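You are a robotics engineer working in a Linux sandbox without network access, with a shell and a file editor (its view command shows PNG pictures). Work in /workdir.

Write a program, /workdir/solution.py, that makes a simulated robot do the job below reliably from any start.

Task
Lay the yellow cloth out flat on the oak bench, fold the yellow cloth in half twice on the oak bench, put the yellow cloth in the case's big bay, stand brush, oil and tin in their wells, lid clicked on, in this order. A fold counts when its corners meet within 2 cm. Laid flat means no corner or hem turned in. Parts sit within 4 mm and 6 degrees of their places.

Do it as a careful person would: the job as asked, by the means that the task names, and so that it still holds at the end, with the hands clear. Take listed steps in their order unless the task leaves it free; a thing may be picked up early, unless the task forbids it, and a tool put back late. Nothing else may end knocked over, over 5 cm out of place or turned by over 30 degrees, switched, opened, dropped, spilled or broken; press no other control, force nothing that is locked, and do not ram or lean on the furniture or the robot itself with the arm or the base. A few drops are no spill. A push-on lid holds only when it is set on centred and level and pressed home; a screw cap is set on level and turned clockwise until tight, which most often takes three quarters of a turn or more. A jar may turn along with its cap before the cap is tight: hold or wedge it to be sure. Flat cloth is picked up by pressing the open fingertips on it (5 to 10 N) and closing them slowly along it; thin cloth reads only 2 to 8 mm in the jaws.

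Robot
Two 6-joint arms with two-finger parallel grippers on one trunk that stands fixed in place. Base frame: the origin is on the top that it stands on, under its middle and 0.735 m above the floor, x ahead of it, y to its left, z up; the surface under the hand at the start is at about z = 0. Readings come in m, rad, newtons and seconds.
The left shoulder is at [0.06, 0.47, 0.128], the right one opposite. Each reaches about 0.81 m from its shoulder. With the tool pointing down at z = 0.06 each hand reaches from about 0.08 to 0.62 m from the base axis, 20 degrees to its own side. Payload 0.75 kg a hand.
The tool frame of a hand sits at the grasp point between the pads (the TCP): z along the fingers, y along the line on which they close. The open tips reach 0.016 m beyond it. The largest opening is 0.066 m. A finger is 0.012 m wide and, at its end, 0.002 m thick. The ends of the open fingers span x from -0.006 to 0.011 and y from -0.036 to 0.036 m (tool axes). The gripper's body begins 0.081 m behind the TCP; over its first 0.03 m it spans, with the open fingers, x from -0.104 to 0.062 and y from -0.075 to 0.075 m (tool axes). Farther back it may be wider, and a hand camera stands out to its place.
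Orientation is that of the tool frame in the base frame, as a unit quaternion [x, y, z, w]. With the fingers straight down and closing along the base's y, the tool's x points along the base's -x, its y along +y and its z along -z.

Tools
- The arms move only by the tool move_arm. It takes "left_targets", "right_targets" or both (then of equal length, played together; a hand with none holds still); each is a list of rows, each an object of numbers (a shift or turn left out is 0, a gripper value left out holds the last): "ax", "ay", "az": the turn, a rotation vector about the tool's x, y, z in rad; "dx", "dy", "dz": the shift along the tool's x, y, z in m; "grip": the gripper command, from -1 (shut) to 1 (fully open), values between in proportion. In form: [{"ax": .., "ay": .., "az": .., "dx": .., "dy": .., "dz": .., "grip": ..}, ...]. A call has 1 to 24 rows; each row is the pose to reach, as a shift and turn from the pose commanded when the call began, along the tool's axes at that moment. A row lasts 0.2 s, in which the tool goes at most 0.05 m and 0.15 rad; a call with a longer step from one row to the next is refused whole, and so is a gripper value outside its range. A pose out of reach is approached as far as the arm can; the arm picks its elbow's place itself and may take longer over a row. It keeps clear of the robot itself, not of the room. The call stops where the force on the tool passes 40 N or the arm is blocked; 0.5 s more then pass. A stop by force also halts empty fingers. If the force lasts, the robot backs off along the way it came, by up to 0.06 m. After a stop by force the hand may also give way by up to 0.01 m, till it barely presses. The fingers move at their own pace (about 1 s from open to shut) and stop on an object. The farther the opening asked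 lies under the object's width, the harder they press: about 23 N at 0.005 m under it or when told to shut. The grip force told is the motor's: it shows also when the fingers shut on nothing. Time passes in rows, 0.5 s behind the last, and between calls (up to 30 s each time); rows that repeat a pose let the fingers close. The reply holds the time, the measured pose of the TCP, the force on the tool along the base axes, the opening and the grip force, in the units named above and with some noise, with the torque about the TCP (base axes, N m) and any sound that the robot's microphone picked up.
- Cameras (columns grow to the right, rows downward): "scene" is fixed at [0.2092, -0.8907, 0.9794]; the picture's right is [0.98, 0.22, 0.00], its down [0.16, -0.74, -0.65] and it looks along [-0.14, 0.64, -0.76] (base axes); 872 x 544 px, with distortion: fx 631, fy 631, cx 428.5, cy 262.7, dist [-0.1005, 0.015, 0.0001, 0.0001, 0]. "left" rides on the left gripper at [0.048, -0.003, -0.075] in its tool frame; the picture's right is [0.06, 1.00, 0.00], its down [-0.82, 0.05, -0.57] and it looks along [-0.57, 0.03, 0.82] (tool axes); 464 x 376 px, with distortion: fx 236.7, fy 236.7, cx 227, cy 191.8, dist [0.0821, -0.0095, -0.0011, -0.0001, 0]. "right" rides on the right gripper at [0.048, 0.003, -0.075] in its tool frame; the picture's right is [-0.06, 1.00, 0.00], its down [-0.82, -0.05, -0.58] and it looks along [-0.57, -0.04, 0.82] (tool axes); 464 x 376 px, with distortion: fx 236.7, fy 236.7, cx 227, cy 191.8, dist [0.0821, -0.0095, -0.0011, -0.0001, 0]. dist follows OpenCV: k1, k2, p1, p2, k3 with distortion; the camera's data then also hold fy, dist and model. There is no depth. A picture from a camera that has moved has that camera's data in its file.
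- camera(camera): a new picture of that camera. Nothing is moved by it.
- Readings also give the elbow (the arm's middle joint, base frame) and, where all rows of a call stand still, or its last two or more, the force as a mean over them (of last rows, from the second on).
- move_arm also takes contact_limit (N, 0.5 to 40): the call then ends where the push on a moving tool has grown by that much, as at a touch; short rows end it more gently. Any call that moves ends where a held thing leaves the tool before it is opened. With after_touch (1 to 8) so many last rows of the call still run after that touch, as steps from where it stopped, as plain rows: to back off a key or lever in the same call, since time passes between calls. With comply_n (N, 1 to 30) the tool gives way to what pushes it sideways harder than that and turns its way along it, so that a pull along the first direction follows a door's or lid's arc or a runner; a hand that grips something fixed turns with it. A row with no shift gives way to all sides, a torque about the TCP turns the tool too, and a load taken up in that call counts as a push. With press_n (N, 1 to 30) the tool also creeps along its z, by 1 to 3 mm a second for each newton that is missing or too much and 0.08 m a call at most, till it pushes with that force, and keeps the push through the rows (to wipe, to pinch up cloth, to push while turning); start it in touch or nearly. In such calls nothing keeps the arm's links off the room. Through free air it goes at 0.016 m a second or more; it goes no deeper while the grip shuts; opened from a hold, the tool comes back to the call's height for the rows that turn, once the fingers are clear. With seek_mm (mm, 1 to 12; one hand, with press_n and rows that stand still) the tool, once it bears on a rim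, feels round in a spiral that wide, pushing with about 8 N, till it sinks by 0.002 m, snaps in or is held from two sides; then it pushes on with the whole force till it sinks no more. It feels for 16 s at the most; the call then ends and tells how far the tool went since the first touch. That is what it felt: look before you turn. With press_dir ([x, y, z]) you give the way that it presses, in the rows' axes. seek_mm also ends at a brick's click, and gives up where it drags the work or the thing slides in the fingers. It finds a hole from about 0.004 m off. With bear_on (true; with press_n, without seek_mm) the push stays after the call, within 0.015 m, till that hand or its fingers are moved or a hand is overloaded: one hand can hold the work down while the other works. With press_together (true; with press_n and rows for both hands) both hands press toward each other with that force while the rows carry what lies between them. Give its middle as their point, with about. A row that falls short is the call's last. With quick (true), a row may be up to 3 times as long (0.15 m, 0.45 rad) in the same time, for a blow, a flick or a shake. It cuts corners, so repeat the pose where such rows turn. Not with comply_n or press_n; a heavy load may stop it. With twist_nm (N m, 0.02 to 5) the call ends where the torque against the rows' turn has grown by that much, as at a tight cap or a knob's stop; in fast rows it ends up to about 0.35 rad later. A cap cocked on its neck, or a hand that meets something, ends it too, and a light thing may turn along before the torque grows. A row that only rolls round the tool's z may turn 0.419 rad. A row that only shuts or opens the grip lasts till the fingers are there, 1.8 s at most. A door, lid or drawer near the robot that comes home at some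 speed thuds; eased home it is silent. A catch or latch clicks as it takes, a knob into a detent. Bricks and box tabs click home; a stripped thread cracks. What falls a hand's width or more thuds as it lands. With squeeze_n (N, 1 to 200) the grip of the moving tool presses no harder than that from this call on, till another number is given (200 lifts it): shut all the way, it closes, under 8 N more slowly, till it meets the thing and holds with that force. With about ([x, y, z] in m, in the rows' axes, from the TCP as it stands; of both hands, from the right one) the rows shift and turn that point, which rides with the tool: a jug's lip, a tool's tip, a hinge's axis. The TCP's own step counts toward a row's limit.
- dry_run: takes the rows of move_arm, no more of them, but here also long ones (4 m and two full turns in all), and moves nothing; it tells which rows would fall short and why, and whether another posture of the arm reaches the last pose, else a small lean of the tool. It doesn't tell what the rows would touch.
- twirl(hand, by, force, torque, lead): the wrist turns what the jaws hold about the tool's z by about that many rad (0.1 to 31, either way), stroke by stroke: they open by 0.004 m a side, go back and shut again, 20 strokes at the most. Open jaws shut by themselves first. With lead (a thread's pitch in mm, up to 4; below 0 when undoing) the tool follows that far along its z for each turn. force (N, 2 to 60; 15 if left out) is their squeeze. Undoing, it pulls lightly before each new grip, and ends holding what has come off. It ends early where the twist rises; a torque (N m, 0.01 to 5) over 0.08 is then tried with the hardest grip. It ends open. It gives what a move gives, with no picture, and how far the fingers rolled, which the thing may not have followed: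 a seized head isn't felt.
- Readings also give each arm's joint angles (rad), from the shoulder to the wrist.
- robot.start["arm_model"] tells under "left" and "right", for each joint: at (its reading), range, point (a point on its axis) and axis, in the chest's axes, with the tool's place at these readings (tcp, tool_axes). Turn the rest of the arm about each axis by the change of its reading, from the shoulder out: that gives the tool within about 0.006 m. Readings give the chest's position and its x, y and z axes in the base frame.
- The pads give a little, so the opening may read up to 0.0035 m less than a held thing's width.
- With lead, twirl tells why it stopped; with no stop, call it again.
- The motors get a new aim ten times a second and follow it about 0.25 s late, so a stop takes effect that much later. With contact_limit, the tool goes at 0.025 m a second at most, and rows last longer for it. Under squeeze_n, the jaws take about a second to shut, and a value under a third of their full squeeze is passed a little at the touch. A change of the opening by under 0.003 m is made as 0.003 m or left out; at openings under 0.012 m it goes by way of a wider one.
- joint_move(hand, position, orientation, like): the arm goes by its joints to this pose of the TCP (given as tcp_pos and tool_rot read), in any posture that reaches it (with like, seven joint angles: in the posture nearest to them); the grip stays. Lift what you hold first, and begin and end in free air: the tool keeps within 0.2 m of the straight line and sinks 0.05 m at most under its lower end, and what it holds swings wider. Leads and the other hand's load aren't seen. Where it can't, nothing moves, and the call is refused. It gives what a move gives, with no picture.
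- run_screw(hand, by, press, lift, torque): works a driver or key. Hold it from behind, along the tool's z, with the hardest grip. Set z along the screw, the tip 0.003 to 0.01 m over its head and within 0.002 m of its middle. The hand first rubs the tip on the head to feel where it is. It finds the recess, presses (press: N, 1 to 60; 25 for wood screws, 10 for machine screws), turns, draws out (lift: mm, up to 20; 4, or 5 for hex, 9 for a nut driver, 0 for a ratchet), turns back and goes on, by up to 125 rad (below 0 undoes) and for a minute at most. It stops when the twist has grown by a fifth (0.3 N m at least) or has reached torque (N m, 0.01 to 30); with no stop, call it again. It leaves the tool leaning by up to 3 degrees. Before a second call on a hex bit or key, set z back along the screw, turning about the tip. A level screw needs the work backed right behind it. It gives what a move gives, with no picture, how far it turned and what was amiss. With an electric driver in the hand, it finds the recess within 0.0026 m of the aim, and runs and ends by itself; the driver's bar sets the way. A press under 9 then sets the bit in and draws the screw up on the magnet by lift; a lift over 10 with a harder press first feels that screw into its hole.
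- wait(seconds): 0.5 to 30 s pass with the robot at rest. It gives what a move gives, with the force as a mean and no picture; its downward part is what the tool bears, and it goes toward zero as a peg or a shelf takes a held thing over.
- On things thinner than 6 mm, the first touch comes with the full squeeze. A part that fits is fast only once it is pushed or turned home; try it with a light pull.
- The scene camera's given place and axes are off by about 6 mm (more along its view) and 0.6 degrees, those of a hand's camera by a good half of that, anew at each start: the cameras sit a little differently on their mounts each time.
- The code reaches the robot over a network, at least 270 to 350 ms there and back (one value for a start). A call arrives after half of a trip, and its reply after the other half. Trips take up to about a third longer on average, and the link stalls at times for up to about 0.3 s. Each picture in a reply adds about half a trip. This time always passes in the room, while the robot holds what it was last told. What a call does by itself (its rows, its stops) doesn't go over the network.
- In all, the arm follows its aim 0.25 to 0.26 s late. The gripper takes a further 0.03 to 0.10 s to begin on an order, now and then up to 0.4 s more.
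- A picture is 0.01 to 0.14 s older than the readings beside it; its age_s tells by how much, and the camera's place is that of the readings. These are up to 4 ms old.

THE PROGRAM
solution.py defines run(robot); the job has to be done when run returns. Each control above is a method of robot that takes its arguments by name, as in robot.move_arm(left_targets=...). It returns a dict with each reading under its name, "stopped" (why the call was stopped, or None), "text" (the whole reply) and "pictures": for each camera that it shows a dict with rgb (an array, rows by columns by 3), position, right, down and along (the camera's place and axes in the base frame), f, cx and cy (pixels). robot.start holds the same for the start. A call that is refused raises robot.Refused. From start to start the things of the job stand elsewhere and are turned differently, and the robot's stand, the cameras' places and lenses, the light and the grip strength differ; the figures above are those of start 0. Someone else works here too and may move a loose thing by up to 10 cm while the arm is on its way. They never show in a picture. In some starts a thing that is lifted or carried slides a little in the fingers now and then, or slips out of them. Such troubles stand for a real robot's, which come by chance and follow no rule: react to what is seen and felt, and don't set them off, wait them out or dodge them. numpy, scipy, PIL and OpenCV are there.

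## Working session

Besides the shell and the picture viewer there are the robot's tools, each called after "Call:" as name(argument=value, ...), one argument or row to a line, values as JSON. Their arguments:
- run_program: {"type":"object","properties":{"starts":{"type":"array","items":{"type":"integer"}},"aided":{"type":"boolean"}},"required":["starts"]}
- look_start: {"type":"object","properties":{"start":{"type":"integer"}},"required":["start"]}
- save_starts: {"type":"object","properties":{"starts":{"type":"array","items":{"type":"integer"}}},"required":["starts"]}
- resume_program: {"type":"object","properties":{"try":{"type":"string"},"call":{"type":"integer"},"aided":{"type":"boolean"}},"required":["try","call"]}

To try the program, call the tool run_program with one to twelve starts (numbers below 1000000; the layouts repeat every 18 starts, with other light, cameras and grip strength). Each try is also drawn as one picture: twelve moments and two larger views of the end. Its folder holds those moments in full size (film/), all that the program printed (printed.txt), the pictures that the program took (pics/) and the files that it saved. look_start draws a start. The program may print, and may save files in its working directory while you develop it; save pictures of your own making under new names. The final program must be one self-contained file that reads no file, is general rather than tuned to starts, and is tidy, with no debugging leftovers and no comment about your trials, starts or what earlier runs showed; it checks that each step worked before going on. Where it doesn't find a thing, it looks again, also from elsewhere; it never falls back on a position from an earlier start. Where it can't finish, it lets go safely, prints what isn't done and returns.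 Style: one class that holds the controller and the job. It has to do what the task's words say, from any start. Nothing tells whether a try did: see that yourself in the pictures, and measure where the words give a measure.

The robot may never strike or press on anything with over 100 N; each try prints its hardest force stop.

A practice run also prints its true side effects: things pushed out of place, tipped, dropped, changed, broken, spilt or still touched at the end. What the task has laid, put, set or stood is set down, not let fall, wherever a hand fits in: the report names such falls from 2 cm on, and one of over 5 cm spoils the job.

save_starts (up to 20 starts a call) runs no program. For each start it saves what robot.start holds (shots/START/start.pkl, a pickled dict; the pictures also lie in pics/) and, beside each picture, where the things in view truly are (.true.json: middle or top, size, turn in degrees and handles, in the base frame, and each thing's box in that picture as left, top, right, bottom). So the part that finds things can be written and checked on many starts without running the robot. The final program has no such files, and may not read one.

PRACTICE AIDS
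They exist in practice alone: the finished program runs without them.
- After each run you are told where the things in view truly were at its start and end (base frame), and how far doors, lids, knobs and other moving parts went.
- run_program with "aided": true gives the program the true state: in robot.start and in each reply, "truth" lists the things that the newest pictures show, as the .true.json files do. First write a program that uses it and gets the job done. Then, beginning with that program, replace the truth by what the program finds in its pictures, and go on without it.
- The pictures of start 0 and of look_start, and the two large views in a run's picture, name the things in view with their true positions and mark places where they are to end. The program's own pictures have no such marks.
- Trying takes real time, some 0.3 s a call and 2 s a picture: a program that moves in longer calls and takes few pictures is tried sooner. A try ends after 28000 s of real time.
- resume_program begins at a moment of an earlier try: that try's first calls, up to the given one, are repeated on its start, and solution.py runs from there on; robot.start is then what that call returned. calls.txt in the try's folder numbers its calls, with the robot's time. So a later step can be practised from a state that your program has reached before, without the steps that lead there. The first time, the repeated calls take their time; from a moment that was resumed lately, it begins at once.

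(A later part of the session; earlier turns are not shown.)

```bash
cd /workdir; python3 -c "
import json,pickle
for i in range(18):
    t=json.load(open(f'shots/{i}/pics/000_scene.true.json'))['things']
    d=pickle.load(open(f'shots/{i}/start.pkl','rb'))
    print('---',i, d['left_tcp_pos'],d['right_tcp_pos'], d['pictures']['scene']['position'], d['arm_model']['left']['point'][1],d['chest position'])
    for x in t:
        if 'carton' in x['name']: continue
        if 'cloth' in x['name']: print('  cloth',x['centre'],x['top_z'],x['lies_open'],x['own_corners'])
        else: print(x['name'][-5:],x.get('centre',x.get('top'))[:2],x['yaw'] if 'case' in x['name'] or 'bench' in x['name'] else '',end=';')
    print()
    if i<3: print([ (x['name'],x.get('size')) for x in t])
"
```

```text
--- 0 [0.3286, 0.2594, 0.2596] [0.3962, -0.4695, 0.2547] [ 0.2092 -0.8907  0.9794] [0.06, 0.47, 0.0] [0.0001, 0.0, 0.1279]
  cloth [0.263, 0.084, 0.017] 0.061 0.3 [[0.242, 0.12, 0.005], [0.179, 0.042, 0.001], [0.315, 0.001, 0.001], [0.354, 0.211, 0.001]]
bench [0.225, 0.035] -90.0;g bay [0.287, -0.29] -90.0;x tin [0.319, 0.235] ;ottle [0.348, 0.383] ;brush [0.129, 0.34] ;n lid [0.096, 0.184] ; case [0.24, -0.29] -90.0;
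[('yellow cloth', None), ('oak bench', [1.18, 0.8]), ("case's big bay", [0.22, 0.214]), ('small wax tin', [0.052, 0.052, 0.025]), ('small oil bottle', [0.03, 0.03, 0.08]), ('round polish brush', [0.042, 0.042, 0.064]), ('small wax tin lid', [0.057, 0.056, 0.012]), ('small carton of corners', [0.062, 0.046, 0.05]), ('small carton of zip pulls', [0.062, 0.046, 0.058]), ('small carton of sliders', [0.062, 0.046, 0.066]), ('care case', [0.232, 0.32, 0.032]), ('small carton of toggles', [0.062, 0.046, 0.05]), ('small carton of clasps', [0.062, 0.046, 0.058]), ('small carton of strap ends', [0.062, 0.046, 0.066])]
--- 1 [0.3139, 0.2769, 0.2951] [0.3968, -0.4707, 0.2899] [-0.5496  0.4273  1.1064] [0.06, 0.47, 0.0] [-0.0002, 0.0001, 0.1281]
  cloth [0.249, 0.031, 0.011] 0.043 0.33 [[0.173, 0.045, 0.001], [0.193, -0.045, 0.001], [0.315, -0.023, 0.004], [0.277, 0.191, 0.001]]
bench [0.225, 0.035] -90.0;g bay [0.287, -0.29] -90.0;x tin [0.006, 0.218] ;ottle [0.153, 0.14] ;brush [0.242, 0.228] ;n lid [0.231, 0.431] ; case [0.24, -0.29] -90.0;
[('yellow cloth', None), ('oak bench', [1.18, 0.8]), ("case's big bay", [0.22, 0.214]), ('small wax tin', [0.052, 0.052, 0.025]), ('small oil bottle', [0.03, 0.03, 0.08]), ('round polish brush', [0.042, 0.042, 0.064]), ('small wax tin lid', [0.057, 0.056, 0.012]), ('small carton of corners', [0.062, 0.046, 0.05]), ('small carton of zip pulls', [0.062, 0.046, 0.058]), ('small carton of sliders', [0.062, 0.046, 0.066]), ('care case', [0.232, 0.32, 0.032]), ('small carton of toggles', [0.062, 0.046, 0.05]), ('small carton of clasps', [0.062, 0.046, 0.058]), ('small carton of strap ends', [0.062, 0.046, 0.066])]
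--- 2 [0.3457, 0.3917, 0.2577] [0.3968, -0.4695, 0.2534] [-0.8458  0.3844  0.812 ] [0.06, 0.47, 0.0] [-0.0001, 0.0001, 0.1279]
  cloth [0.191, 0.071, 0.016] 0.063 0.3 [[0.175, 0.096, 0.001], [0.123, 0.018, 0.001], [0.254, -0.007, 0.001], [0.268, 0.199, 0.002]]
g bay [0.287, -0.29] -90.0;x tin [0.169, 0.306] ;ottle [0.013, 0.286] ;brush [0.383, 0.238] ;n lid [0.306, 0.433] ; case [0.24, -0.29] -90.0;
[('yellow cloth', None), ("case's big bay", [0.22, 0.214]), ('small wax tin', [0.052, 0.052, 0.025]), ('small oil bottle', [0.03, 0.03, 0.08]), ('round polish brush', [0.042, 0.042, 0.064]), ('small wax tin lid', [0.057, 0.056, 0.012]), ('small carton of corners', [0.062, 0.046, 0.05]), ('small carton of zip pulls', [0.062, 0.046, 0.058]), ('small carton of sliders', [0.062, 0.046, 0.066]), ('small carton of clasps', [0.062, 0.046, 0.058]), ('small carton of toggles', [0.062, 0.046, 0.05]), ('small carton of strap ends', [0.062, 0.046, 0.066]), ('care case', [0.232, 0.32, 0.032]), ('small carton of key rings', [0.062, 0.046, 0.05])]
--- 3 [0.3137, 0.3318, 0.2712] [0.3964, -0.4712, 0.2672] [ 0.1326 -0.9044  0.9677] [0.06, 0.47, 0.0] [-0.0001, 0.0002, 0.1279]
  cloth [0.19, 0.047, 0.019] 0.07 0.28 [[0.139, 0.078, 0.001], [0.138, -0.014, 0.001], [0.257, 0.028, 0.001], [0.238, 0.2, 0.001]]
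bench [0.225, 0.035] -90.0;g bay [0.287, -0.29] -90.0;x tin [0.013, 0.24] ;ottle [0.24, 0.362] ;brush [0.26, 0.246] ;n lid [0.233, 0.436] ; case [0.24, -0.29] -90.0;
--- 4 [0.2756, 0.223, 0.3052] [0.396, -0.4695, 0.2041] [-0.5727  0.4234  1.0943] [0.06, 0.47, 0.0] [0.0002, -0.0001, 0.1281]
  cloth [0.21, 0.066, 0.022] 0.066 0.26 [[0.178, 0.1, 0.001], [0.143, -0.011, 0.001], [0.245, 0.009, 0.001], [0.289, 0.169, 0.001]]
bench [0.225, 0.035] -90.0;g bay [0.287, -0.29] -90.0;x tin [0.179, 0.327] ;ottle [0.396, 0.329] ;brush [0.12, 0.235] ;n lid [0.021, 0.256] ; case [0.24, -0.29] -90.0;
--- 5 [0.3419, 0.2416, 0.2683] [0.3965, -0.4697, 0.264] [ 0.3451 -0.8507  1.0006] [0.06, 0.47, 0.0] [-0.0001, 0.0001, 0.1281]
  cloth [0.269, 0.05, 0.014] 0.061 0.33 [[0.238, 0.076, 0.001], [0.211, -0.003, 0.001], [0.359, 0.028, 0.001], [0.29, 0.2, 0.002]]
g bay [0.287, -0.29] -90.0;x tin [0.04, 0.143] ;ottle [0.092, 0.254] ;brush [0.123, 0.165] ;n lid [0.352, 0.395] ; case [0.24, -0.29] -90.0;
--- 6 [0.3317, 0.2554, 0.2619] [0.3963, -0.4705, 0.2575] [ 0.0437 -0.7171  1.1402] [0.06, 0.47, 0.0] [0.0001, 0.0001, 0.1278]
  cloth [0.309, 0.033, 0.013] 0.046 0.32 [[0.282, 0.065, 0.001], [0.224, -0.008, 0.001], [0.347, -0.029, 0.001], [0.393, 0.16, 0.001]]
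bench [0.225, 0.035] -90.0;x tin [0.09, 0.083] ;ottle [0.367, 0.392] ;brush [0.249, 0.447] ;n lid [0.169, 0.206] ; case [0.24, -0.29] -90.0;
--- 7 [0.2727, 0.2266, 0.311] [0.3957, -0.4698, 0.2038] [-0.5703  0.4216  1.0974] [0.06, 0.47, 0.0] [-0.0, -0.0, 0.1279]
  cloth [0.212, 0.015, 0.014] 0.047 0.37 [[0.174, 0.025, 0.001], [0.156, -0.068, 0.001], [0.34, -0.016, 0.001], [0.203, 0.177, 0.001]]
bench [0.225, 0.035] -90.0;g bay [0.287, -0.29] -90.0;x tin [0.245, 0.31] ;ottle [0.242, 0.413] ;brush [0.06, 0.328] ;n lid [0.359, 0.243] ; case [0.24, -0.29] -90.0;
--- 8 [0.423, 0.319, 0.2151] [0.3956, -0.4704, 0.2119] [-0.1691 -0.9455  0.8422] [0.06, 0.47, 0.0] [0.0002, 0.0, 0.1281]
  cloth [0.224, 0.049, 0.014] 0.047 0.34 [[0.177, 0.051, 0.001], [0.182, -0.042, 0.001], [0.294, 0.039, 0.001], [0.223, 0.197, 0.033]]
g bay [0.287, -0.29] -90.0;x tin [0.216, 0.214] ;ottle [0.116, 0.186] ;brush [0.38, 0.422] ;n lid [0.303, 0.369] ; case [0.24, -0.29] -90.0;
--- 9 [0.2839, 0.2127, 0.3202] [0.3957, -0.4706, 0.2043] [ 0.0513 -1.4243  1.504 ] [0.06, 0.47, 0.0] [0.0, -0.0001, 0.128]
  cloth [0.219, 0.029, 0.017] 0.069 0.37 [[0.166, 0.058, 0.001], [0.142, -0.066, 0.007], [0.296, -0.007, 0.001], [0.281, 0.181, 0.001]]
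bench [0.225, 0.035] -90.0;g bay [0.287, -0.29] -90.0;x tin [0.379, 0.227] ;ottle [0.161, 0.368] ;brush [0.117, 0.259] ;n lid [0.209, 0.193] ; case [0.24, -0.29] -90.0;
--- 10 [0.3553, 0.3741, 0.2811] [0.3969, -0.4698, 0.2754] [ 0.041  -1.1101  1.2556] [0.06, 0.47, 0.0] [-0.0001, -0.0, 0.1281]
  cloth [0.237, 0.038, 0.014] 0.053 0.31 [[0.213, 0.06, 0.001], [0.175, -0.023, 0.001], [0.283, -0.038, 0.004], [0.299, 0.182, 0.001]]
bench [0.225, 0.035] -90.0;g bay [0.287, -0.29] -90.0;x tin [0.194, 0.485] ;ottle [0.456, 0.225] ;brush [0.377, 0.348] ;n lid [0.128, 0.203] ; case [0.24, -0.29] -90.0;
--- 11 [0.3166, 0.1592, 0.2856] [0.3968, -0.4707, 0.2827] [-0.4807  0.5029  1.0825] [0.06, 0.47, 0.0] [0.0001, -0.0001, 0.1279]
  cloth [0.262, 0.014, 0.014] 0.053 0.34 [[0.227, 0.037, 0.001], [0.194, -0.055, 0.001], [0.356, -0.072, 0.001], [0.321, 0.162, 0.001]]
bench [0.225, 0.035] -90.0;g bay [0.287, -0.29] -90.0;x tin [0.248, 0.258] ;ottle [0.001, 0.182] ;brush [0.134, 0.104] ;n lid [0.45, 0.129] ; case [0.24, -0.29] -90.0;
--- 12 [0.2798, 0.2177, 0.3053] [0.3956, -0.47, 0.2045] [-0.5962  0.5239  1.0242] [0.06, 0.47, 0.0] [0.0, 0.0001, 0.1279]
  cloth [0.286, 0.046, 0.013] 0.054 0.35 [[0.247, 0.059, 0.001], [0.229, -0.032, 0.001], [0.37, -0.006, 0.001], [0.307, 0.205, 0.001]]
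bench [0.225, 0.035] -90.0;g bay [0.287, -0.29] -90.0;x tin [0.012, 0.25] ;ottle [0.212, 0.328] ;brush [0.36, 0.214] ;n lid [0.218, 0.407] ; case [0.24, -0.29] -90.0;
--- 13 [0.2995, 0.2929, 0.3402] [0.3953, -0.4706, 0.2042] [ 0.4426 -0.7081  1.1081] [0.06, 0.47, 0.0] [0.0001, 0.0001, 0.1279]
  cloth [0.238, 0.033, 0.016] 0.061 0.3 [[0.206, 0.069, 0.001], [0.161, -0.026, 0.001], [0.299, -0.038, 0.001], [0.265, 0.174, 0.002]]
bench [0.225, 0.035] -90.0;x tin [-0.005, 0.255] ;ottle [0.24, 0.317] ;brush [0.412, 0.261] ;n lid [0.277, 0.457] ; case [0.24, -0.29] -90.0;
--- 14 [0.2737, 0.317, 0.3288] [0.3959, -0.4696, 0.2046] [ 0.3821 -0.9004  0.9358] [0.06, 0.47, 0.0] [-0.0001, 0.0001, 0.1277]
  cloth [0.25, 0.006, 0.016] 0.051 0.3 [[0.222, 0.043, 0.001], [0.184, -0.024, 0.001], [0.31, -0.057, 0.001], [0.319, 0.133, 0.002]]
bench [0.225, 0.035] -90.0;g bay [0.287, -0.29] -90.0;x tin [0.15, 0.326] ;ottle [0.229, 0.303] ;brush [0.45, 0.31] ;n lid [0.22, 0.422] ; case [0.24, -0.29] -90.0;
--- 15 [0.3591, 0.3419, 0.2575] [0.3964, -0.4702, 0.2524] [ 0.5135 -0.6808  1.1035] [0.06, 0.47, 0.0] [-0.0001, -0.0, 0.128]
  cloth [0.221, 0.058, 0.013] 0.053 0.34 [[0.186, 0.065, 0.001], [0.171, -0.03, 0.001], [0.294, -0.008, 0.001], [0.244, 0.217, 0.001]]
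bench [0.225, 0.035] -90.0;g bay [0.287, -0.29] -90.0;x tin [0.024, 0.211] ;ottle [0.14, 0.307] ;brush [0.306, 0.376] ;n lid [0.407, 0.239] ; case [0.24, -0.29] -90.0;
--- 16 [0.2907, 0.3013, 0.3392] [0.3957, -0.4703, 0.2043] [ 0.1798 -0.9033  0.9642] [0.06, 0.47, 0.0] [0.0001, 0.0001, 0.1281]
  cloth [0.207, 0.034, 0.018] 0.06 0.29 [[0.17, 0.054, 0.001], [0.142, -0.036, 0.001], [0.284, -0.022, 0.001], [0.258, 0.148, 0.001]]
bench [0.225, 0.035] -90.0;g bay [0.287, -0.29] -90.0;x tin [0.412, 0.4] ;ottle [0.214, 0.296] ;brush [0.236, 0.213] ;n lid [0.378, 0.292] ; case [0.24, -0.29] -90.0;
--- 17 [0.2971, 0.2952, 0.3189] [0.3958, -0.4705, 0.2047] [-0.0624 -1.4244  1.4919] [0.06, 0.47, 0.0] [0.0001, -0.0, 0.1281]
  cloth [0.214, 0.026, 0.017] 0.066 0.31 [[0.172, 0.055, 0.001], [0.147, -0.029, 0.001], [0.288, 0.006, 0.001], [0.263, 0.172, 0.001]]
bench [0.225, 0.035] -90.0;g bay [0.287, -0.29] -90.0;x tin [0.193, 0.395] ;ottle [0.345, 0.344] ;brush [0.406, 0.202] ;n lid [0.09, 0.212] ; case [0.24, -0.29] -90.0;
```

```bash
cd /workdir; which gcc g++ cc clang; python3 --version; python3 -c "import numba" ; python3 -c "import skimage"; python3 -c "import matplotlib"; cat > solution.py <<'EOF'
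import time, os, sys
import numpy as np
def show(r):
    print(r['text']); print('keys', [k for k in r.keys()], 'pics', list(r.get('pictures',{}).keys()), 'stopped', r.get('stopped'))
def run(robot):
    print(os.getcwd(), os.listdir('.'), sys.version, os.path.exists('/workdir/shots'))
    print([m for m in dir(robot) if not m.startswith('_')])
    t=time.time()
    r=robot.move_arm(left_targets=[{'dz':0.02},{'dz':0.04}]); show(r); print('t',time.time()-t); t=time.time()
    r=robot.wait(seconds=1); show(r); print('t',time.time()-t); t=time.time()
    r=robot.camera(camera='left'); show(r); print('t',time.time()-t); t=time.time()
    r=robot.dry_run(left_targets=[{'dy':-0.3},{'dy':-0.6}]); print(r); print('t',time.time()-t); t=time.time()
    r=robot.joint_move(hand='left',position=[0.2,0.1,0.2],orientation=[0,1,0,0]); show(r); print('t',time.time()-t); t=time.time()
    r=robot.camera(camera='left'); print('t',time.time()-t); t=time.time()
    r=robot.joint_move(hand='right',position=[0.15,-0.29,0.2],orientation=[0,1,0,0]); show(r); print('t',time.time()-t); t=time.time()
    r=robot.camera(camera='right'); print('t',time.time()-t); t=time.time()
    r=robot.camera(camera='scene'); print('t',time.time()-t); t=time.time()
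    print(r.get('truth'))
EOF
```

```text
Python 3.13.15which: no gcc in (/usr/local/sbin:/usr/local/bin:/usr/sbin:/usr/bin:/sbin:/bin)
which: no g++ in (/usr/local/sbin:/usr/local/bin:/usr/sbin:/usr/bin:/sbin:/bin)
which: no cc in (/usr/local/sbin:/usr/local/bin:/usr/sbin:/usr/bin:/sbin:/bin)
which: no clang in (/usr/local/sbin:/usr/local/bin:/usr/sbin:/usr/bin:/sbin:/bin)
Traceback (most recent call last):
  File "<string>", line 1, in <module>
    import numba
ModuleNotFoundError: No module named 'numba'
Traceback (most recent call last):
  File "<string>", line 1, in <module>
    import skimage
ModuleNotFoundError: No module named 'skimage'
Traceback (most recent call last):
  File "<string>", line 1, in <module>
    import matplotlib
ModuleNotFoundError: No module named 'matplotlib'
```

Call:
run_program(
  starts=[0],
  aided=true,
)

```text
start 0: the program ran to its end; ended at 9 s after 9 calls; force stops 0; side effects: none; picture: runs/002_start0/film.png
truly, at the start (base frame, m): yellow cloth middle [0.263, 0.084, 0.017], its own corners [[0.242, 0.12, 0.005], [0.179, 0.042, 0.001], [0.315, 0.001, 0.001], [0.354, 0.211, 0.001]], 30% lying open; oak bench top [0.225, 0.035, 0.0], turned -90.0 degrees; case's big bay top [0.287, -0.29, 0.005], turned -90.0 degrees; small wax tin middle [0.319, 0.235, 0.013], turned 169.0 degrees; small oil bottle middle [0.348, 0.383, 0.04], turned 137.0 degrees; round polish brush middle [0.129, 0.34, 0.032], turned -48.0 degrees; small wax tin lid middle [0.096, 0.184, 0.006], turned 71.0 degrees; small carton of corners middle [0.59, -0.481, 0.025], turned -86.0 degrees; small carton of zip pulls middle [0.59, -0.403, 0.029], turned -90.0 degrees; small carton of sliders middle [0.59, -0.325, 0.033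], turned -93.0 degrees; care case middle [0.24, -0.29, 0.016], turned -90.0 degrees; small carton of toggles middle [0.59, 0.331, 0.025], turned -85.0 degrees; small carton of clasps middle [0.59, 0.409, 0.029], turned -93.0 degrees; small carton of strap ends middle [0.59, 0.487, 0.033], turned -91.0 degrees
truly, at the end (base frame, m): yellow cloth middle [0.263, 0.084, 0.017], its own corners [[0.242, 0.12, 0.005], [0.179, 0.042, 0.001], [0.315, 0.001, 0.001], [0.354, 0.211, 0.001]], 30% lying open; oak bench top [0.225, 0.035, 0.0], turned -90.0 degrees; case's big bay top [0.287, -0.29, 0.005], turned -90.0 degrees; small wax tin middle [0.319, 0.235, 0.013], turned 169.0 degrees; small oil bottle middle [0.348, 0.383, 0.04], turned 137.0 degrees; round polish brush middle [0.129, 0.34, 0.032], turned -48.0 degrees; small wax tin lid middle [0.096, 0.184, 0.006], turned 71.0 degrees; care case middle [0.24, -0.29, 0.016], turned -90.0 degrees
, 'right_elbow', 'chest position', 'chest axes', 'truth', 'pictures'] pics [] stopped None
t 1.5702099800109863
t 1.628903865814209
clock: 8.2
left_tcp_pos: [0.2005, 0.1026, 0.1951]
left_tool_rot: [0.0, 1.0, 0.007, -0.003]
left_force: [-2.6, 5.0, -1.3]
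left_wrist_torque: [0.01, -0.01, 0.0]
left_opening: 0.0661
left_grip_force: 0.1
left_joint angles: [1.206, 0.127, 0.0, 1.522, 0.002, 1.508, 1.204]
left_elbow: [0.095, 0.3789, 0.4179]
right_tcp_pos: [0.1515, -0.2897, 0.1964]
right_tool_rot: [0.0, 1.0, -0.01, -0.005]
right_force: [3.2, 4.5, 3.1]
right_wrist_torque: [-0.12, 0.13, 0.0]
right_opening: 0.0661
right_grip_force: 0.1
right_joint angles: [1.101, -0.503, 0.0, 2.152, 0.002, 1.515, 1.1]
right_elbow: [0.0181, -0.5521, 0.4199]
chest position: [0.0001, 0.0, 0.1279]
chest axes: [[1.0, 0.0, 0.0], [0.0, 1.0, 0.0], [0.0, 0.0, 1.0]]
keys ['stopped', 'text', 'clock', 'left_tcp_pos', 'left_tool_rot', 'left_force', 'left_wrist_torque', 'left_opening', 'left_grip_force', 'left_joint angles', 'left_elbow', 'right_tcp_pos', 'right_tool_rot', 'right_force', 'right_wrist_torque', 'right_opening', 'right_grip_force', 'right_joint angles', 'right_elbow', 'chest position', 'chest axes', 'truth', 'pictures'] pics [] stopped None
t 2.3694143295288086
t 1.109489917755127
t 1.7400870323181152
[{'name': 'yellow cloth', 'centre': [0.263, 0.084, 0.017], 'corners': [[0.189, -0.002, 0.006], [0.386, 0.112, 0.013], [0.354, 0.211, 0.001], [0.179, 0.13, 0.013]], 'top_z': 0.061, 'own_corners': [[0.242, 0.12, 0.005], [0.179, 0.042, 0.001], [0.315, 0.001, 0.001], [0.354, 0.211, 0.001]], 'lies_open': 0.3}, {'name': 'oak bench', 'top': [0.225, 0.035, 0.0], 'size': [1.18, 0.8], 'yaw': -90.0}, {'name': "case's big bay", 'top': [0.287, -0.29, 0.005], 'size': [0.22, 0.214], 'yaw': -90.0}, {'name': 'small wax tin', 'centre': [0.319, 0.235, 0.013], 'size': [0.052, 0.052, 0.025], 'yaw': 169.0, 'tilt': 0, 'foot_top_z': [0.0, 0.025]}, {'name': 'small oil bottle', 'centre': [0.348, 0.383, 0.04], 'size': [0.03, 0.03, 0.08], 'yaw': 137.0, 'tilt': 0, 'foot_top_z': [0.0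, 0.08]}, {'name': 'round polish brush', 'centre': [0.129, 0.34, 0.032], 'size': [0.042, 0.042, 0.064], 'yaw': -48.0, 'tilt': 0, 'foot_top_z': [0.0, 0.064]}, {'name': 'small wax tin lid', 'centre': [0.096, 0.184, 0.006], 'size': [0.057, 0.056, 0.012], 'yaw': 71.0, 'tilt': 0, 'foot_top_z': [0.0, 0.012]}, {'name': 'care case', 'centre': [0.24, -0.29, 0.016], 'size': [0.232, 0.32, 0.032], 'yaw': -90.0, 'tilt': 0, 'foot_top_z': [0.0, 0.032]}]
```

```bash
cd /workdir; ls -R runs/002_start0; cat runs/002_start0/calls.txt; grep -v -E "^(left_|right_|chest)" runs/002_start0/printed.txt | cut -c1-700 | head -40; head -24 runs/002_start0/printed.txt | cut -c1-200
```

```text
runs/002_start0:
calls.txt
film
film.png
pics
printed.txt
solution.py

runs/002_start0/film:
00_0s.png
01_0s.png
02_5s.png
03_5s.png
04_5s.png
05_5s.png
06_9s.png
07_9s.png
08_9s.png
09_9s.png
10_9s.png
11_9s.png

runs/002_start0/pics:
000_left.json
000_left.png
000_right.json
000_right.png
000_scene.json
000_scene.png
003_left.json
003_left.png
007_left.json
007_left.png
009_right.json
009_right.png
010_scene.json
010_scene.png
1 1.1 s move_arm
2 2.9 s wait
3 3.3 s camera
4 3.8 s dry_run
5 5.4 s joint_move
6 5.8 s camera
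7 8.2 s joint_move
8 8.5 s camera
9 9.0 s camera
/workdir/runs/002_start0 ['.link', 'solution.py', 'printed.txt', 'pics'] 3.13.15 (main, Aug  5 2026, 12:25:43) [GCC 15.3.0] True
['Refused', 'start']
clock: 1.1
left joints allow a turn about the tool's z of: [3.665, -2.269]
keys ['stopped', 'text', 'clock', 'left_tcp_pos', 'left_tool_rot', 'left_force', 'left_wrist_torque', 'left_opening', 'left_grip_force', 'left_joint angles', 'left_elbow', 'right_tcp_pos', 'right_tool_rot', 'right_force', 'right_wrist_torque', 'right_opening', 'right_grip_force', 'right_joint angles', 'right_elbow', "left joints allow a turn about the tool's z of", 'chest position', 'chest axes', 'truth', 'pictures'] pics [] stopped None
t 1.2271811962127686
clock: 2.9
keys ['stopped', 'text', 'clock', 'left_tcp_pos', 'left_tool_rot', 'left_force', 'left_mean force', 'left_wrist_torque', 'left_opening', 'left_grip_force', 'left_joint angles', 'left_elbow', 'right_tcp_pos', 'right_tool_rot', 'right_force', 'right_mean force', 'right_wrist_torque', 'right_opening', 'right_grip_force', 'right_joint angles', 'right_elbow', 'chest position', 'chest axes', 'truth', 'pictures'] pics [] stopped None
t 1.6459345817565918
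taken
keys ['stopped', 'text', 'taken', 'truth', 'pictures'] pics ['left'] stopped None
t 1.1212899684906006
{'stopped': None, 'text': 'left hand would fall short: row 1, 2 (row 1: the arm is stretched; short by 0.054 m and 0.0 rad; no clear posture reaches the last pose from here)', 'left hand would fall short': 'row 1, 2 (row 1: the arm is stretched; short by 0.054 m and 0.0 rad; no clear posture reaches the last pose from here)', 'truth': [{'name': 'yellow cloth', 'centre': [0.263, 0.084, 0.017], 'corners': [[0.189, -0.002, 0.006], [0.386, 0.112, 0.013], [0.354, 0.211, 0.001], [0.179, 0.13, 0.013]], 'top_z': 0.061, 'own_corners': [[0.242, 0.12, 0.005], [0.179, 0.042, 0.001], [0.315, 0.001, 0.001], [0.354, 0.211, 0.001]], 'lies_open': 0.3}, {'name': 'oak bench', 'top': [0.225, 0.035, 0.0], 'size'
t 0.6476349830627441
clock: 5.4
keys ['stopped', 'text', 'clock', 'left_tcp_pos', 'left_tool_rot', 'left_force', 'left_wrist_torque', 'left_opening', 'left_grip_force', 'left_joint angles', 'left_elbow', 'right_tcp_pos', 'right_tool_rot', 'right_force', 'right_wrist_torque', 'right_opening', 'right_grip_force', 'right_joint angles', 'right_elbow', 'chest position', 'chest axes', 'truth', 'pictures'] pics [] stopped None
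t 1.5702099800109863
t 1.628903865814209
clock: 8.2
keys ['stopped', 'text', 'clock', 'left_tcp_pos', 'left_tool_rot', 'left_force', 'left_wrist_torque', 'left_opening', 'left_grip_force', 'left_joint angles', 'left_elbow', 'right_tcp_pos', 'right_tool_rot', 'right_force', 'right_wrist_torque', 'right_opening', 'right_grip_force', 'right_joint angles', 'right_elbow', 'chest position', 'chest axes', 'truth', 'pictures'] pics [] stopped None
t 2.3694143295288086
t 1.109489917755127
t 1.7400870323181152
[{'name': 'yellow cloth', 'centre': [0.263, 0.084, 0.017], 'corners': [[0.189, -0.002, 0.006], [0.386, 0.112, 0.013], [0.354, 0.211, 0.001], [0.179, 0.13, 0.013]], 'top_z': 0.061, 'own_corners': [[0.242, 0.12, 0.005], [0.179, 0.042, 0.001], [0.315, 0.001, 0.001], [0.354, 0.211, 0.001]], 'lies_open': 0.3}, {'name': 'oak bench', 'top': [0.225, 0.035, 0.0], 'size': [1.18, 0.8], 'yaw': -90.0}, {'name': "case's big bay", 'top': [0.287, -0.29, 0.005], 'size': [0.22, 0.214], 'yaw': -90.0}, {'name': 'small wax tin', 'centre': [0.319, 0.235, 0.013], 'size': [0.052, 0.052, 0.025], 'yaw': 169.0, 'tilt': 0, 'foot_top_z': [0.0, 0.025]}, {'name': 'small oil bottle', 'centre': [0.348, 0.383, 0.04], 'size':
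/workdir/runs/002_start0 ['.link', 'solution.py', 'printed.txt', 'pics'] 3.13.15 (main, Aug  5 2026, 12:25:43) [GCC 15.3.0] True
['Refused', 'start']
clock: 1.1
left_tcp_pos: [0.3288, 0.2607, 0.219]
left_tool_rot: [0.0, 1.0, 0.005, -0.008]
left_force: [4.8, -4.4, 3.9]
left_wrist_torque: [0.12, 0.22, 0.0]
left_opening: 0.0661
left_grip_force: 0.0
left_joint angles: [0.66, -0.049, 0.0, 1.66, 0.002, 1.552, 0.66]
left_elbow: [0.0952, 0.4421, 0.4311]
right_tcp_pos: [0.3962, -0.4692, 0.2546]
right_tool_rot: [-0.003, 1.0, 0.0, -0.004]
right_force: [0.0, 0.7, 0.2]
right_wrist_torque: [-0.01, 0.02, -0.04]
right_opening: 0.0661
right_grip_force: 0.1
right_joint angles: [0.003, -0.068, 0.0, 1.562, 0.0, 1.658, -0.002]
right_elbow: [0.099, -0.4701, 0.4308]
left joints allow a turn about the tool's z of: [3.665, -2.269]
chest position: [0.0001, 0.0, 0.1279]
chest axes: [[1.0, 0.0, 0.0], [0.0, 1.0, 0.0], [0.0, 0.0, 1.0]]
keys ['stopped', 'text', 'clock', 'left_tcp_pos', 'left_tool_rot', 'left_force', 'left_wrist_torque', 'left_opening', 'left_grip_force', 'left_joint angles', 'left_elbow', 'right_tcp_pos', 'right_tool
t 1.2271811962127686
```

View /workdir/runs/002_start0/film.png

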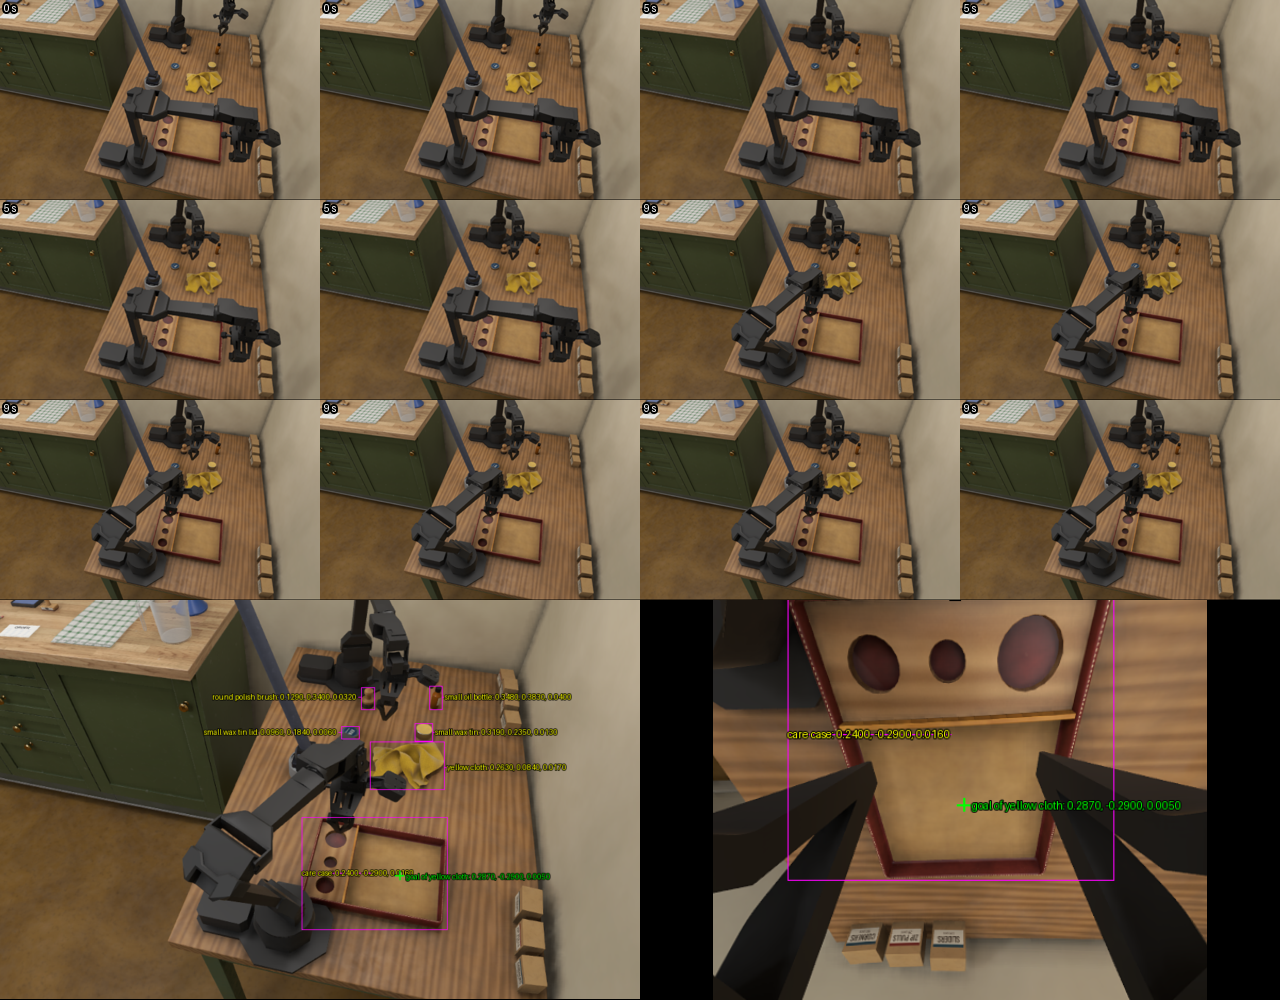

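```bash
cd /workdir; python3 -c "
import cv2,numpy as np
a=cv2.imread('runs/002_start0/pics/007_left.png'); b=cv2.imread('runs/002_start0/pics/009_right.png')
cv2.imwrite('tmp/a.png',cv2.resize(np.hstack([a,b]),None,fx=2,fy=2,interpolation=cv2.INTER_CUBIC))
"
```

```text
(no output)
```

View /workdir/tmp/a.png

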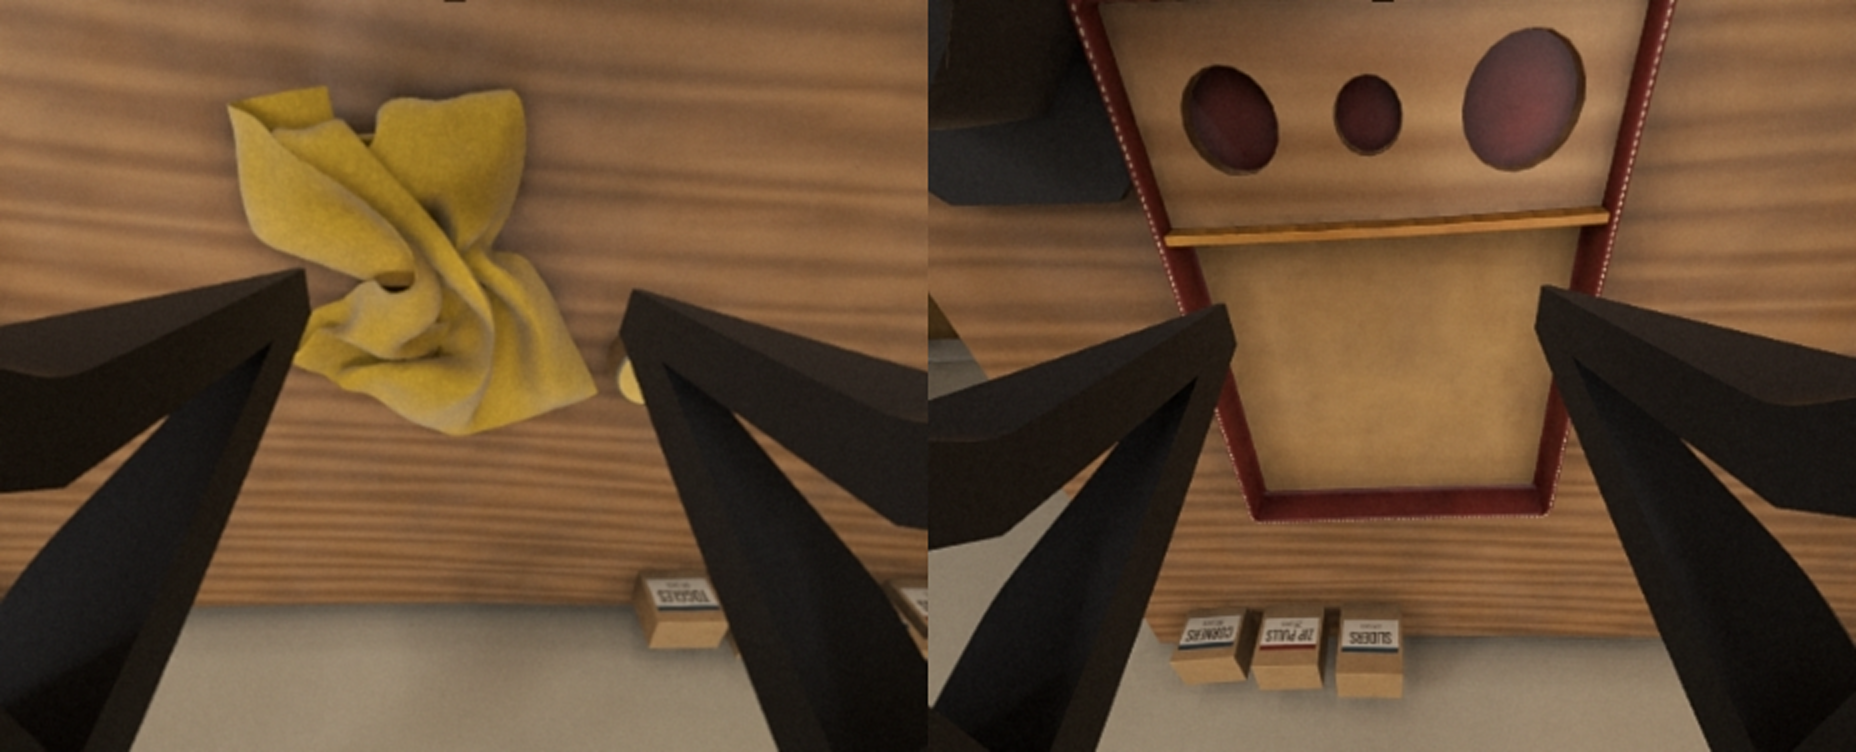

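```bash
mkdir -p /workdir/dev; cd /workdir; cat > dev/lib.py <<'EOF'
import time, pickle, numpy as np, cv2
from scipy.spatial.transform import Rotation as Rot, Slerp
np.set_printoptions(precision=4, suppress=True, linewidth=160)
DOWN = np.diag([-1.0, 1.0, -1.0])
def Rz(a): return Rot.from_rotvec([0,0,a]).as_matrix()
def rv(v): return Rot.from_rotvec(v).as_matrix()
def down(yaw=0.0, pitch=0.0, roll=0.0):
    """yaw: heading of the camera; pitch>0 tips fingers forward (toward heading)"""
    return Rz(yaw) @ rv([0,-pitch,0]) @ rv([roll,0,0]) @ DOWN
def look_at(p, target, yaw=None):
    """tool orientation such that hand camera looks at target"""
    d=np.array(target,float)-np.array(p,float)
    if yaw is None: yaw=np.arctan2(d[1],d[0])
    el=np.arctan2(np.hypot(d[0],d[1]),-d[2])
    return down(yaw, el-np.radians(25))
class Dev:
    def __init__(s, robot):
        s.robot=robot; s.r=robot.start; s.log=[]; s.truth=robot.start.get('truth')
        s.cmd={h:s.pose(h) for h in ('left','right')}
        s.t0=time.time(); s.n=0
    def pose(s,h): return np.array(s.r[h+'_tcp_pos']), Rot.from_quat(s.r[h+'_tool_rot']).as_matrix()
    def take(s,r):
        s.n+=1
        if 'left_tcp_pos' in r: s.r=r
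        if r.get('truth'): s.truth=r['truth']
        if r.get('stopped'): print('   STOP:', r['stopped'])
        return r
    def thing(s,name):
        for t in s.truth:
            if name in t['name']: return t
    def st(s,h,tag=''):
        r=s.r; p,R=s.pose(h)
        extra=[l for l in r['text'].split('\n') if not l.startswith(('left_','right_','chest','clock','left joints','right joints'))]
        print(f"[{s.n}] t={r['clock']} rt={time.time()-s.t0:.0f} {tag} {h} p={p} cmd-p={(s.cmd[h][0]-p)*1000} F={r[h+'_force']} open={r[h+'_opening']} gf={r[h+'_grip_force']}", extra)
    def jm(s,h,p,R,**k):
        s.take(s.robot.joint_move(hand=h,position=[float(x) for x in p],orientation=[float(x) for x in Rot.from_matrix(R).as_quat()],**k))
        s.cmd[h]=(np.array(p,float),R)
    def row(s,h,p,R,g=None):
        p0,R0=s.cmd[h]; d=R0.T@(p-p0); a=Rot.from_matrix(R0.T@R).as_rotvec()
        o=dict(dx=float(d[0]),dy=float(d[1]),dz=float(d[2]),ax=float(a[0]),ay=float(a[1]),az=float(a[2]))
        if g is not None: o['grip']=float(g)
        return o
    def play(s,paths,**k):
        n=len(next(iter(paths.values())))
        for i in range(0,n,24):
            kw={h+'_targets':[s.row(h,*x) for x in P[i:i+24]] for h,P in paths.items()}
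            r=s.take(s.robot.move_arm(**kw,**k))
            for h,P in paths.items(): s.cmd[h]=(np.array(P[i:i+24][-1][0]),P[i:i+24][-1][1])
            if r['stopped'] or 'press_n' in k:
                for h in paths: s.cmd[h]=(s.pose(h)[0],s.cmd[h][1])
                if r['stopped']: return r
        return r
    def go(s,step=0.03,hold=0,**a):
        """left=[(p,R,g),...], right=..."""
        W={h:a.pop(h) for h in ('left','right') if h in a}
        W={h:(w if isinstance(w,list) else [w]) for h,w in W.items()}
        cur={h:s.cmd[h] for h in W}; paths={h:[] for h in W}
        for i in range(len(next(iter(W.values())))):
            n=1; T={}
            for h in W:
                w=tuple(W[h][i])+(None,)*3
                p=cur[h][0] if w[0] is None else np.array(w[0],float); R=cur[h][1] if w[1] is None else w[1]
                T[h]=(p,R,w[2])
                n=max(n,int(np.ceil(np.linalg.norm(p-cur[h][0])/step-1e-6)),int(np.ceil(Rot.from_matrix(cur[h][1].T@R).magnitude()/0.14)))
            for h in W:
                p,R,g=T[h]; v=Rot.from_matrix(cur[h][1].T@R).as_rotvec()
                for j in range(1,n+1): paths[h].append((cur[h][0]+(p-cur[h][0])*j/n,cur[h][1]@rv(v*j/n),g))
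                cur[h]=(p,R)
        for h in W: paths[h]+= [paths[h][-1]]*hold
        return s.play(paths,**a)
    def grip(s,h,g,n=1,**k):
        p,R=s.cmd[h]
        return s.play({h:[(p,R,x) for x in (g if isinstance(g,list) else [g]*n)]},**k)
    def pic(s,c,tag=''):
        r=s.take(s.robot.camera(camera=c)); p=r['pictures'][c]
        s.log.append(dict(cam=c,tag=tag,pic=p,r={k:v for k,v in s.r.items() if k not in('pictures',)},truth=r.get('truth'),cmd=dict(s.cmd)))
        cl=s.thing('cloth') if s.truth else None
        print(f'  pic {len(s.log)-1} {c} {tag}', (cl['own_corners'],cl['lies_open'],cl['top_z']) if cl else '')
        return p
    def save(s): pickle.dump(dict(log=s.log,start=s.robot.start),open('log.pkl','wb'))
def g_of(w): return w/0.066*2-1
EOF
cat > dev/mont.py <<'EOF'
import sys,pickle,cv2,numpy as np
def mont(ims,cols,w):
    out=[]
    h=int(w*376/464)
    for im,t in ims:
        s=min(w/im.shape[1],h/im.shape[0]); r=cv2.resize(im,None,fx=s,fy=s,interpolation=cv2.INTER_AREA if s<1 else cv2.INTER_CUBIC)
        c=np.zeros((h,w,3),np.uint8); c[:min(h,r.shape[0]),:min(w,r.shape[1])]=r[:h,:w]
        cv2.putText(c,t,(4,16),0,0.5,(0,255,255),1); out.append(c)
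    while len(out)%cols: out.append(np.zeros_like(out[0]))
    return np.vstack([np.hstack(out[i:i+cols]) for i in range(0,len(out),cols)])
def proj(p,X):
    d=np.array(X)-p['position']; x=d@p['right']/(d@p['along']); y=d@p['down']/(d@p['along'])
    return p['f']*x+p['cx'],p['f']*y+p['cy']
if __name__=='__main__':
    L=pickle.load(open(sys.argv[1]+'/log.pkl','rb'))['log']
    idx=eval(sys.argv[2]) if len(sys.argv)>2 and sys.argv[2]!='all' else range(len(L))
    cols=int(sys.argv[3]) if len(sys.argv)>3 else 4; w=int(sys.argv[4]) if len(sys.argv)>4 else 400
    ims=[]
    for i in idx:
        if i>=len(L): break
        e=L[i]; im=e['pic']['rgb'][...,::-1].copy()
        if e['cam']=='scene':
            u,v=proj(e['pic'],[0.28,0.0,0.08]); u=int(np.clip(u-200,0,im.shape[1]-400)); v=int(np.clip(v-162,0,im.shape[0]-324)); im=im[v:v+324,u:u+400]
        ims.append((im,f"{i} {e['cam']} {e['tag']}"))
    cv2.imwrite('/workdir/tmp/a.png',mont(ims,cols,w))
EOF
cat > solution.py <<'EOF'
import sys; sys.path.insert(0,'/workdir/dev')
from lib import *
def run(robot):
    d=Dev(robot)
    try: job(d)
    finally: d.save()
def job(d):
    c=np.array(d.thing('cloth')['own_corners'][3]); print(c)
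    p=c+[0.008,-0.022,0]
    R=down(np.radians(-80))
    d.jm('left',[p[0],p[1],0.12],R); d.st('left')
    d.jm('right',[0.3,-0.15,0.12],down(np.radians(100),np.radians(40)))
    d.grip('left',g_of(0.03)); d.pic('left','hover')
    d.go(left=([p[0],p[1],0.035],)); d.st('left'); d.pic('left','low')
    d.go(left=([p[0],p[1],0.0],),step=0.005,contact_limit=4); d.st('left','touch'); d.pic('left'); d.pic('right')
    d.grip('left',g_of(0.03),6,press_n=6); d.st('left','press')
    d.grip('left',list(np.linspace(g_of(0.03),-1,8))+[-1]*3,press_n=6); d.st('left','closed'); d.pic('left'); d.pic('right')
    d.go(left=([p[0],p[1],0.06],),step=0.015); d.st('left','lift'); d.pic('left'); d.pic('right')
    d.go(left=([0.28,0.05,0.42],),step=0.03); d.st('left','lift'); d.pic('left'); d.pic('scene')
    d.jm('right',[0.3,-0.22,0.22],down(np.radians(90),np.radians(60))); d.pic('right')
EOF
```

```text
(no output)
```

Call:
run_program(
  starts=[7],
  aided=true,
)

```text
start 7: the program ran to its end; ended at 28 s after 21 calls; force stops 0; side effects: none; picture: runs/003_start7/film.png
truly, at the start (base frame, m): yellow cloth middle [0.212, 0.015, 0.014], its own corners [[0.174, 0.025, 0.001], [0.156, -0.068, 0.001], [0.34, -0.016, 0.001], [0.203, 0.177, 0.001]], 37% lying open; oak bench top [0.225, 0.035, 0.0], turned -90.0 degrees; case's big bay top [0.287, -0.29, 0.005], turned -90.0 degrees; small wax tin middle [0.245, 0.31, 0.013], turned -106.0 degrees; small oil bottle middle [0.242, 0.413, 0.04], turned 41.0 degrees; round polish brush middle [0.06, 0.328, 0.032], turned -37.0 degrees; small wax tin lid middle [0.359, 0.243, 0.006], turned 74.0 degrees; small carton of corners middle [0.59, -0.481, 0.025], turned -86.0 degrees; small carton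 of zip pulls middle [0.59, -0.403, 0.029], turned -90.0 degrees; small carton of sliders middle [0.59, -0.325, 0.033], turned -93.0 degrees; care case middle [0.24, -0.29, 0.016], turned -90.0 degrees; small carton of toggles middle [0.59, 0.331, 0.025], turned -85.0 degrees
truly, at the end (base frame, m): yellow cloth middle [0.213, 0.016, 0.013], its own corners [[0.174, 0.025, 0.001], [0.155, -0.068, 0.001], [0.342, -0.017, 0.001], [0.201, 0.181, 0.001]], 38% lying open; oak bench top [0.225, 0.035, 0.0], turned -90.0 degrees; case's big bay top [0.287, -0.29, 0.005], turned -90.0 degrees; small wax tin middle [0.245, 0.31, 0.013], turned -106.0 degrees; small oil bottle middle [0.242, 0.413, 0.04], turned 41.0 degrees; round polish brush middle [0.06, 0.328, 0.032], turned -37.0 degrees; small wax tin lid middle [0.359, 0.243, 0.006], turned 74.0 degrees; care case middle [0.24, -0.29, 0.016], turned -90.0 degrees; small carton of sliders middle [0.59, -0.325, 0.033], turned -93.0 degrees; small carton of zip pulls middle [0.59, -0.403, 0.029], turned -90.0 degrees; small carton of corners middle [0.59, -0.481, 0.025], turned -86.0 degrees
.025, 0.001], [0.156, -0.068, 0.001], [0.34, -0.016, 0.001], [0.203, 0.177, 0.001]], 0.37, 0.047)
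[5] t=7.5 rt=8  left p=[0.2109 0.1564 0.0369] cmd-p=[ 0.1 -1.4 -1.9] F=[0.6, -1.1, 3.5] open=0.0301 gf=0.0 []
  pic 1 left low ([[0.174, 0.025, 0.001], [0.156, -0.068, 0.001], [0.34, -0.016, 0.001], [0.203, 0.177, 0.001]], 0.37, 0.047)
   STOP: stopped in row 6 (left hand): the force on the tool changed by as much as was asked; the commanded pose now lies on the row's line, as far along as the tool got
[7] t=9.9 rt=11 touch left p=[0.2114 0.1551 0.0177] cmd-p=[0. 0. 0.] F=[0.1, 0.7, 2.2] open=0.0301 gf=0.2 ["stopped in row 6 (left hand): the force on the tool changed by as much as was asked; the commanded pose now lies on the row's line, as far along as the tool got"]
  pic 2 left  ([[0.174, 0.025, 0.001], [0.156, -0.068, 0.001], [0.34, -0.016, 0.001], [0.203, 0.176, 0.001]], 0.37, 0.046)
  pic 3 right  ([[0.174, 0.025, 0.001], [0.156, -0.068, 0.001], [0.34, -0.016, 0.001], [0.203, 0.176, 0.001]], 0.37, 0.046)
[10] t=13.0 rt=21 press left p=[0.2129 0.1516 0.0172] cmd-p=[0. 0. 0.] F=[-0.7, 2.1, 13.0] open=0.0297 gf=0.0 []
[11] t=18.7 rt=35 closed left p=[0.2123 0.1524 0.0174] cmd-p=[0. 0. 0.] F=[0.2, -1.5, 8.8] open=0.0 gf=25.8 []
  pic 4 left  ([[0.174, 0.025, 0.001], [0.155, -0.068, 0.001], [0.342, -0.017, 0.001], [0.203, 0.172, 0.0]], 0.36, 0.045)
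  pic 5 right  ([[0.174, 0.025, 0.001], [0.155, -0.068, 0.001], [0.342, -0.017, 0.001], [0.203, 0.172, 0.0]], 0.36, 0.045)
[14] t=21.1 rt=42 lift left p=[0.208  0.1615 0.0435] cmd-p=[ 3.  -6.5 16.5] F=[-0.3, -0.1, -5.9] open=0.0 gf=26.1 []
  pic 6 left  ([[0.174, 0.025, 0.001], [0.155, -0.068, 0.001], [0.342, -0.017, 0.001], [0.201, 0.181, 0.001]], 0.38, 0.045)
  pic 7 right  ([[0.174, 0.025, 0.001], [0.155, -0.068, 0.001], [0.342, -0.017, 0.001], [0.201, 0.181, 0.001]], 0.38, 0.045)
[17] t=25.1 rt=46 lift left p=[0.263  0.0783 0.3373] cmd-p=[ 17.  -28.3  82.7] F=[-6.2, 11.2, -9.2] open=0.0 gf=26.3 ['left hand out of reach, approached as far as the arm can: row 11 (row 11: joint 5 at its end (1 is at the shoulder); short by 0.025 m and 0.0 rad)']
  pic 8 left  ([[0.174, 0.025, 0.001], [0.155, -0.068, 0.001], [0.342, -0.017, 0.001], [0.201, 0.181, 0.001]], 0.38, 0.045)
  pic 9 scene  ([[0.174, 0.025, 0.001], [0.155, -0.068, 0.001], [0.342, -0.017, 0.001], [0.201, 0.181, 0.001]], 0.38, 0.045)
  pic 10 right  ([[0.174, 0.025, 0.001], [0.155, -0.068, 0.001], [0.342, -0.017, 0.001], [0.201, 0.181, 0.001]], 0.38, 0.045)
```

```bash
cd /workdir; python3 dev/mont.py runs/003_start7 "range(0,8)" 4 464
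```

```text
(no output)
```

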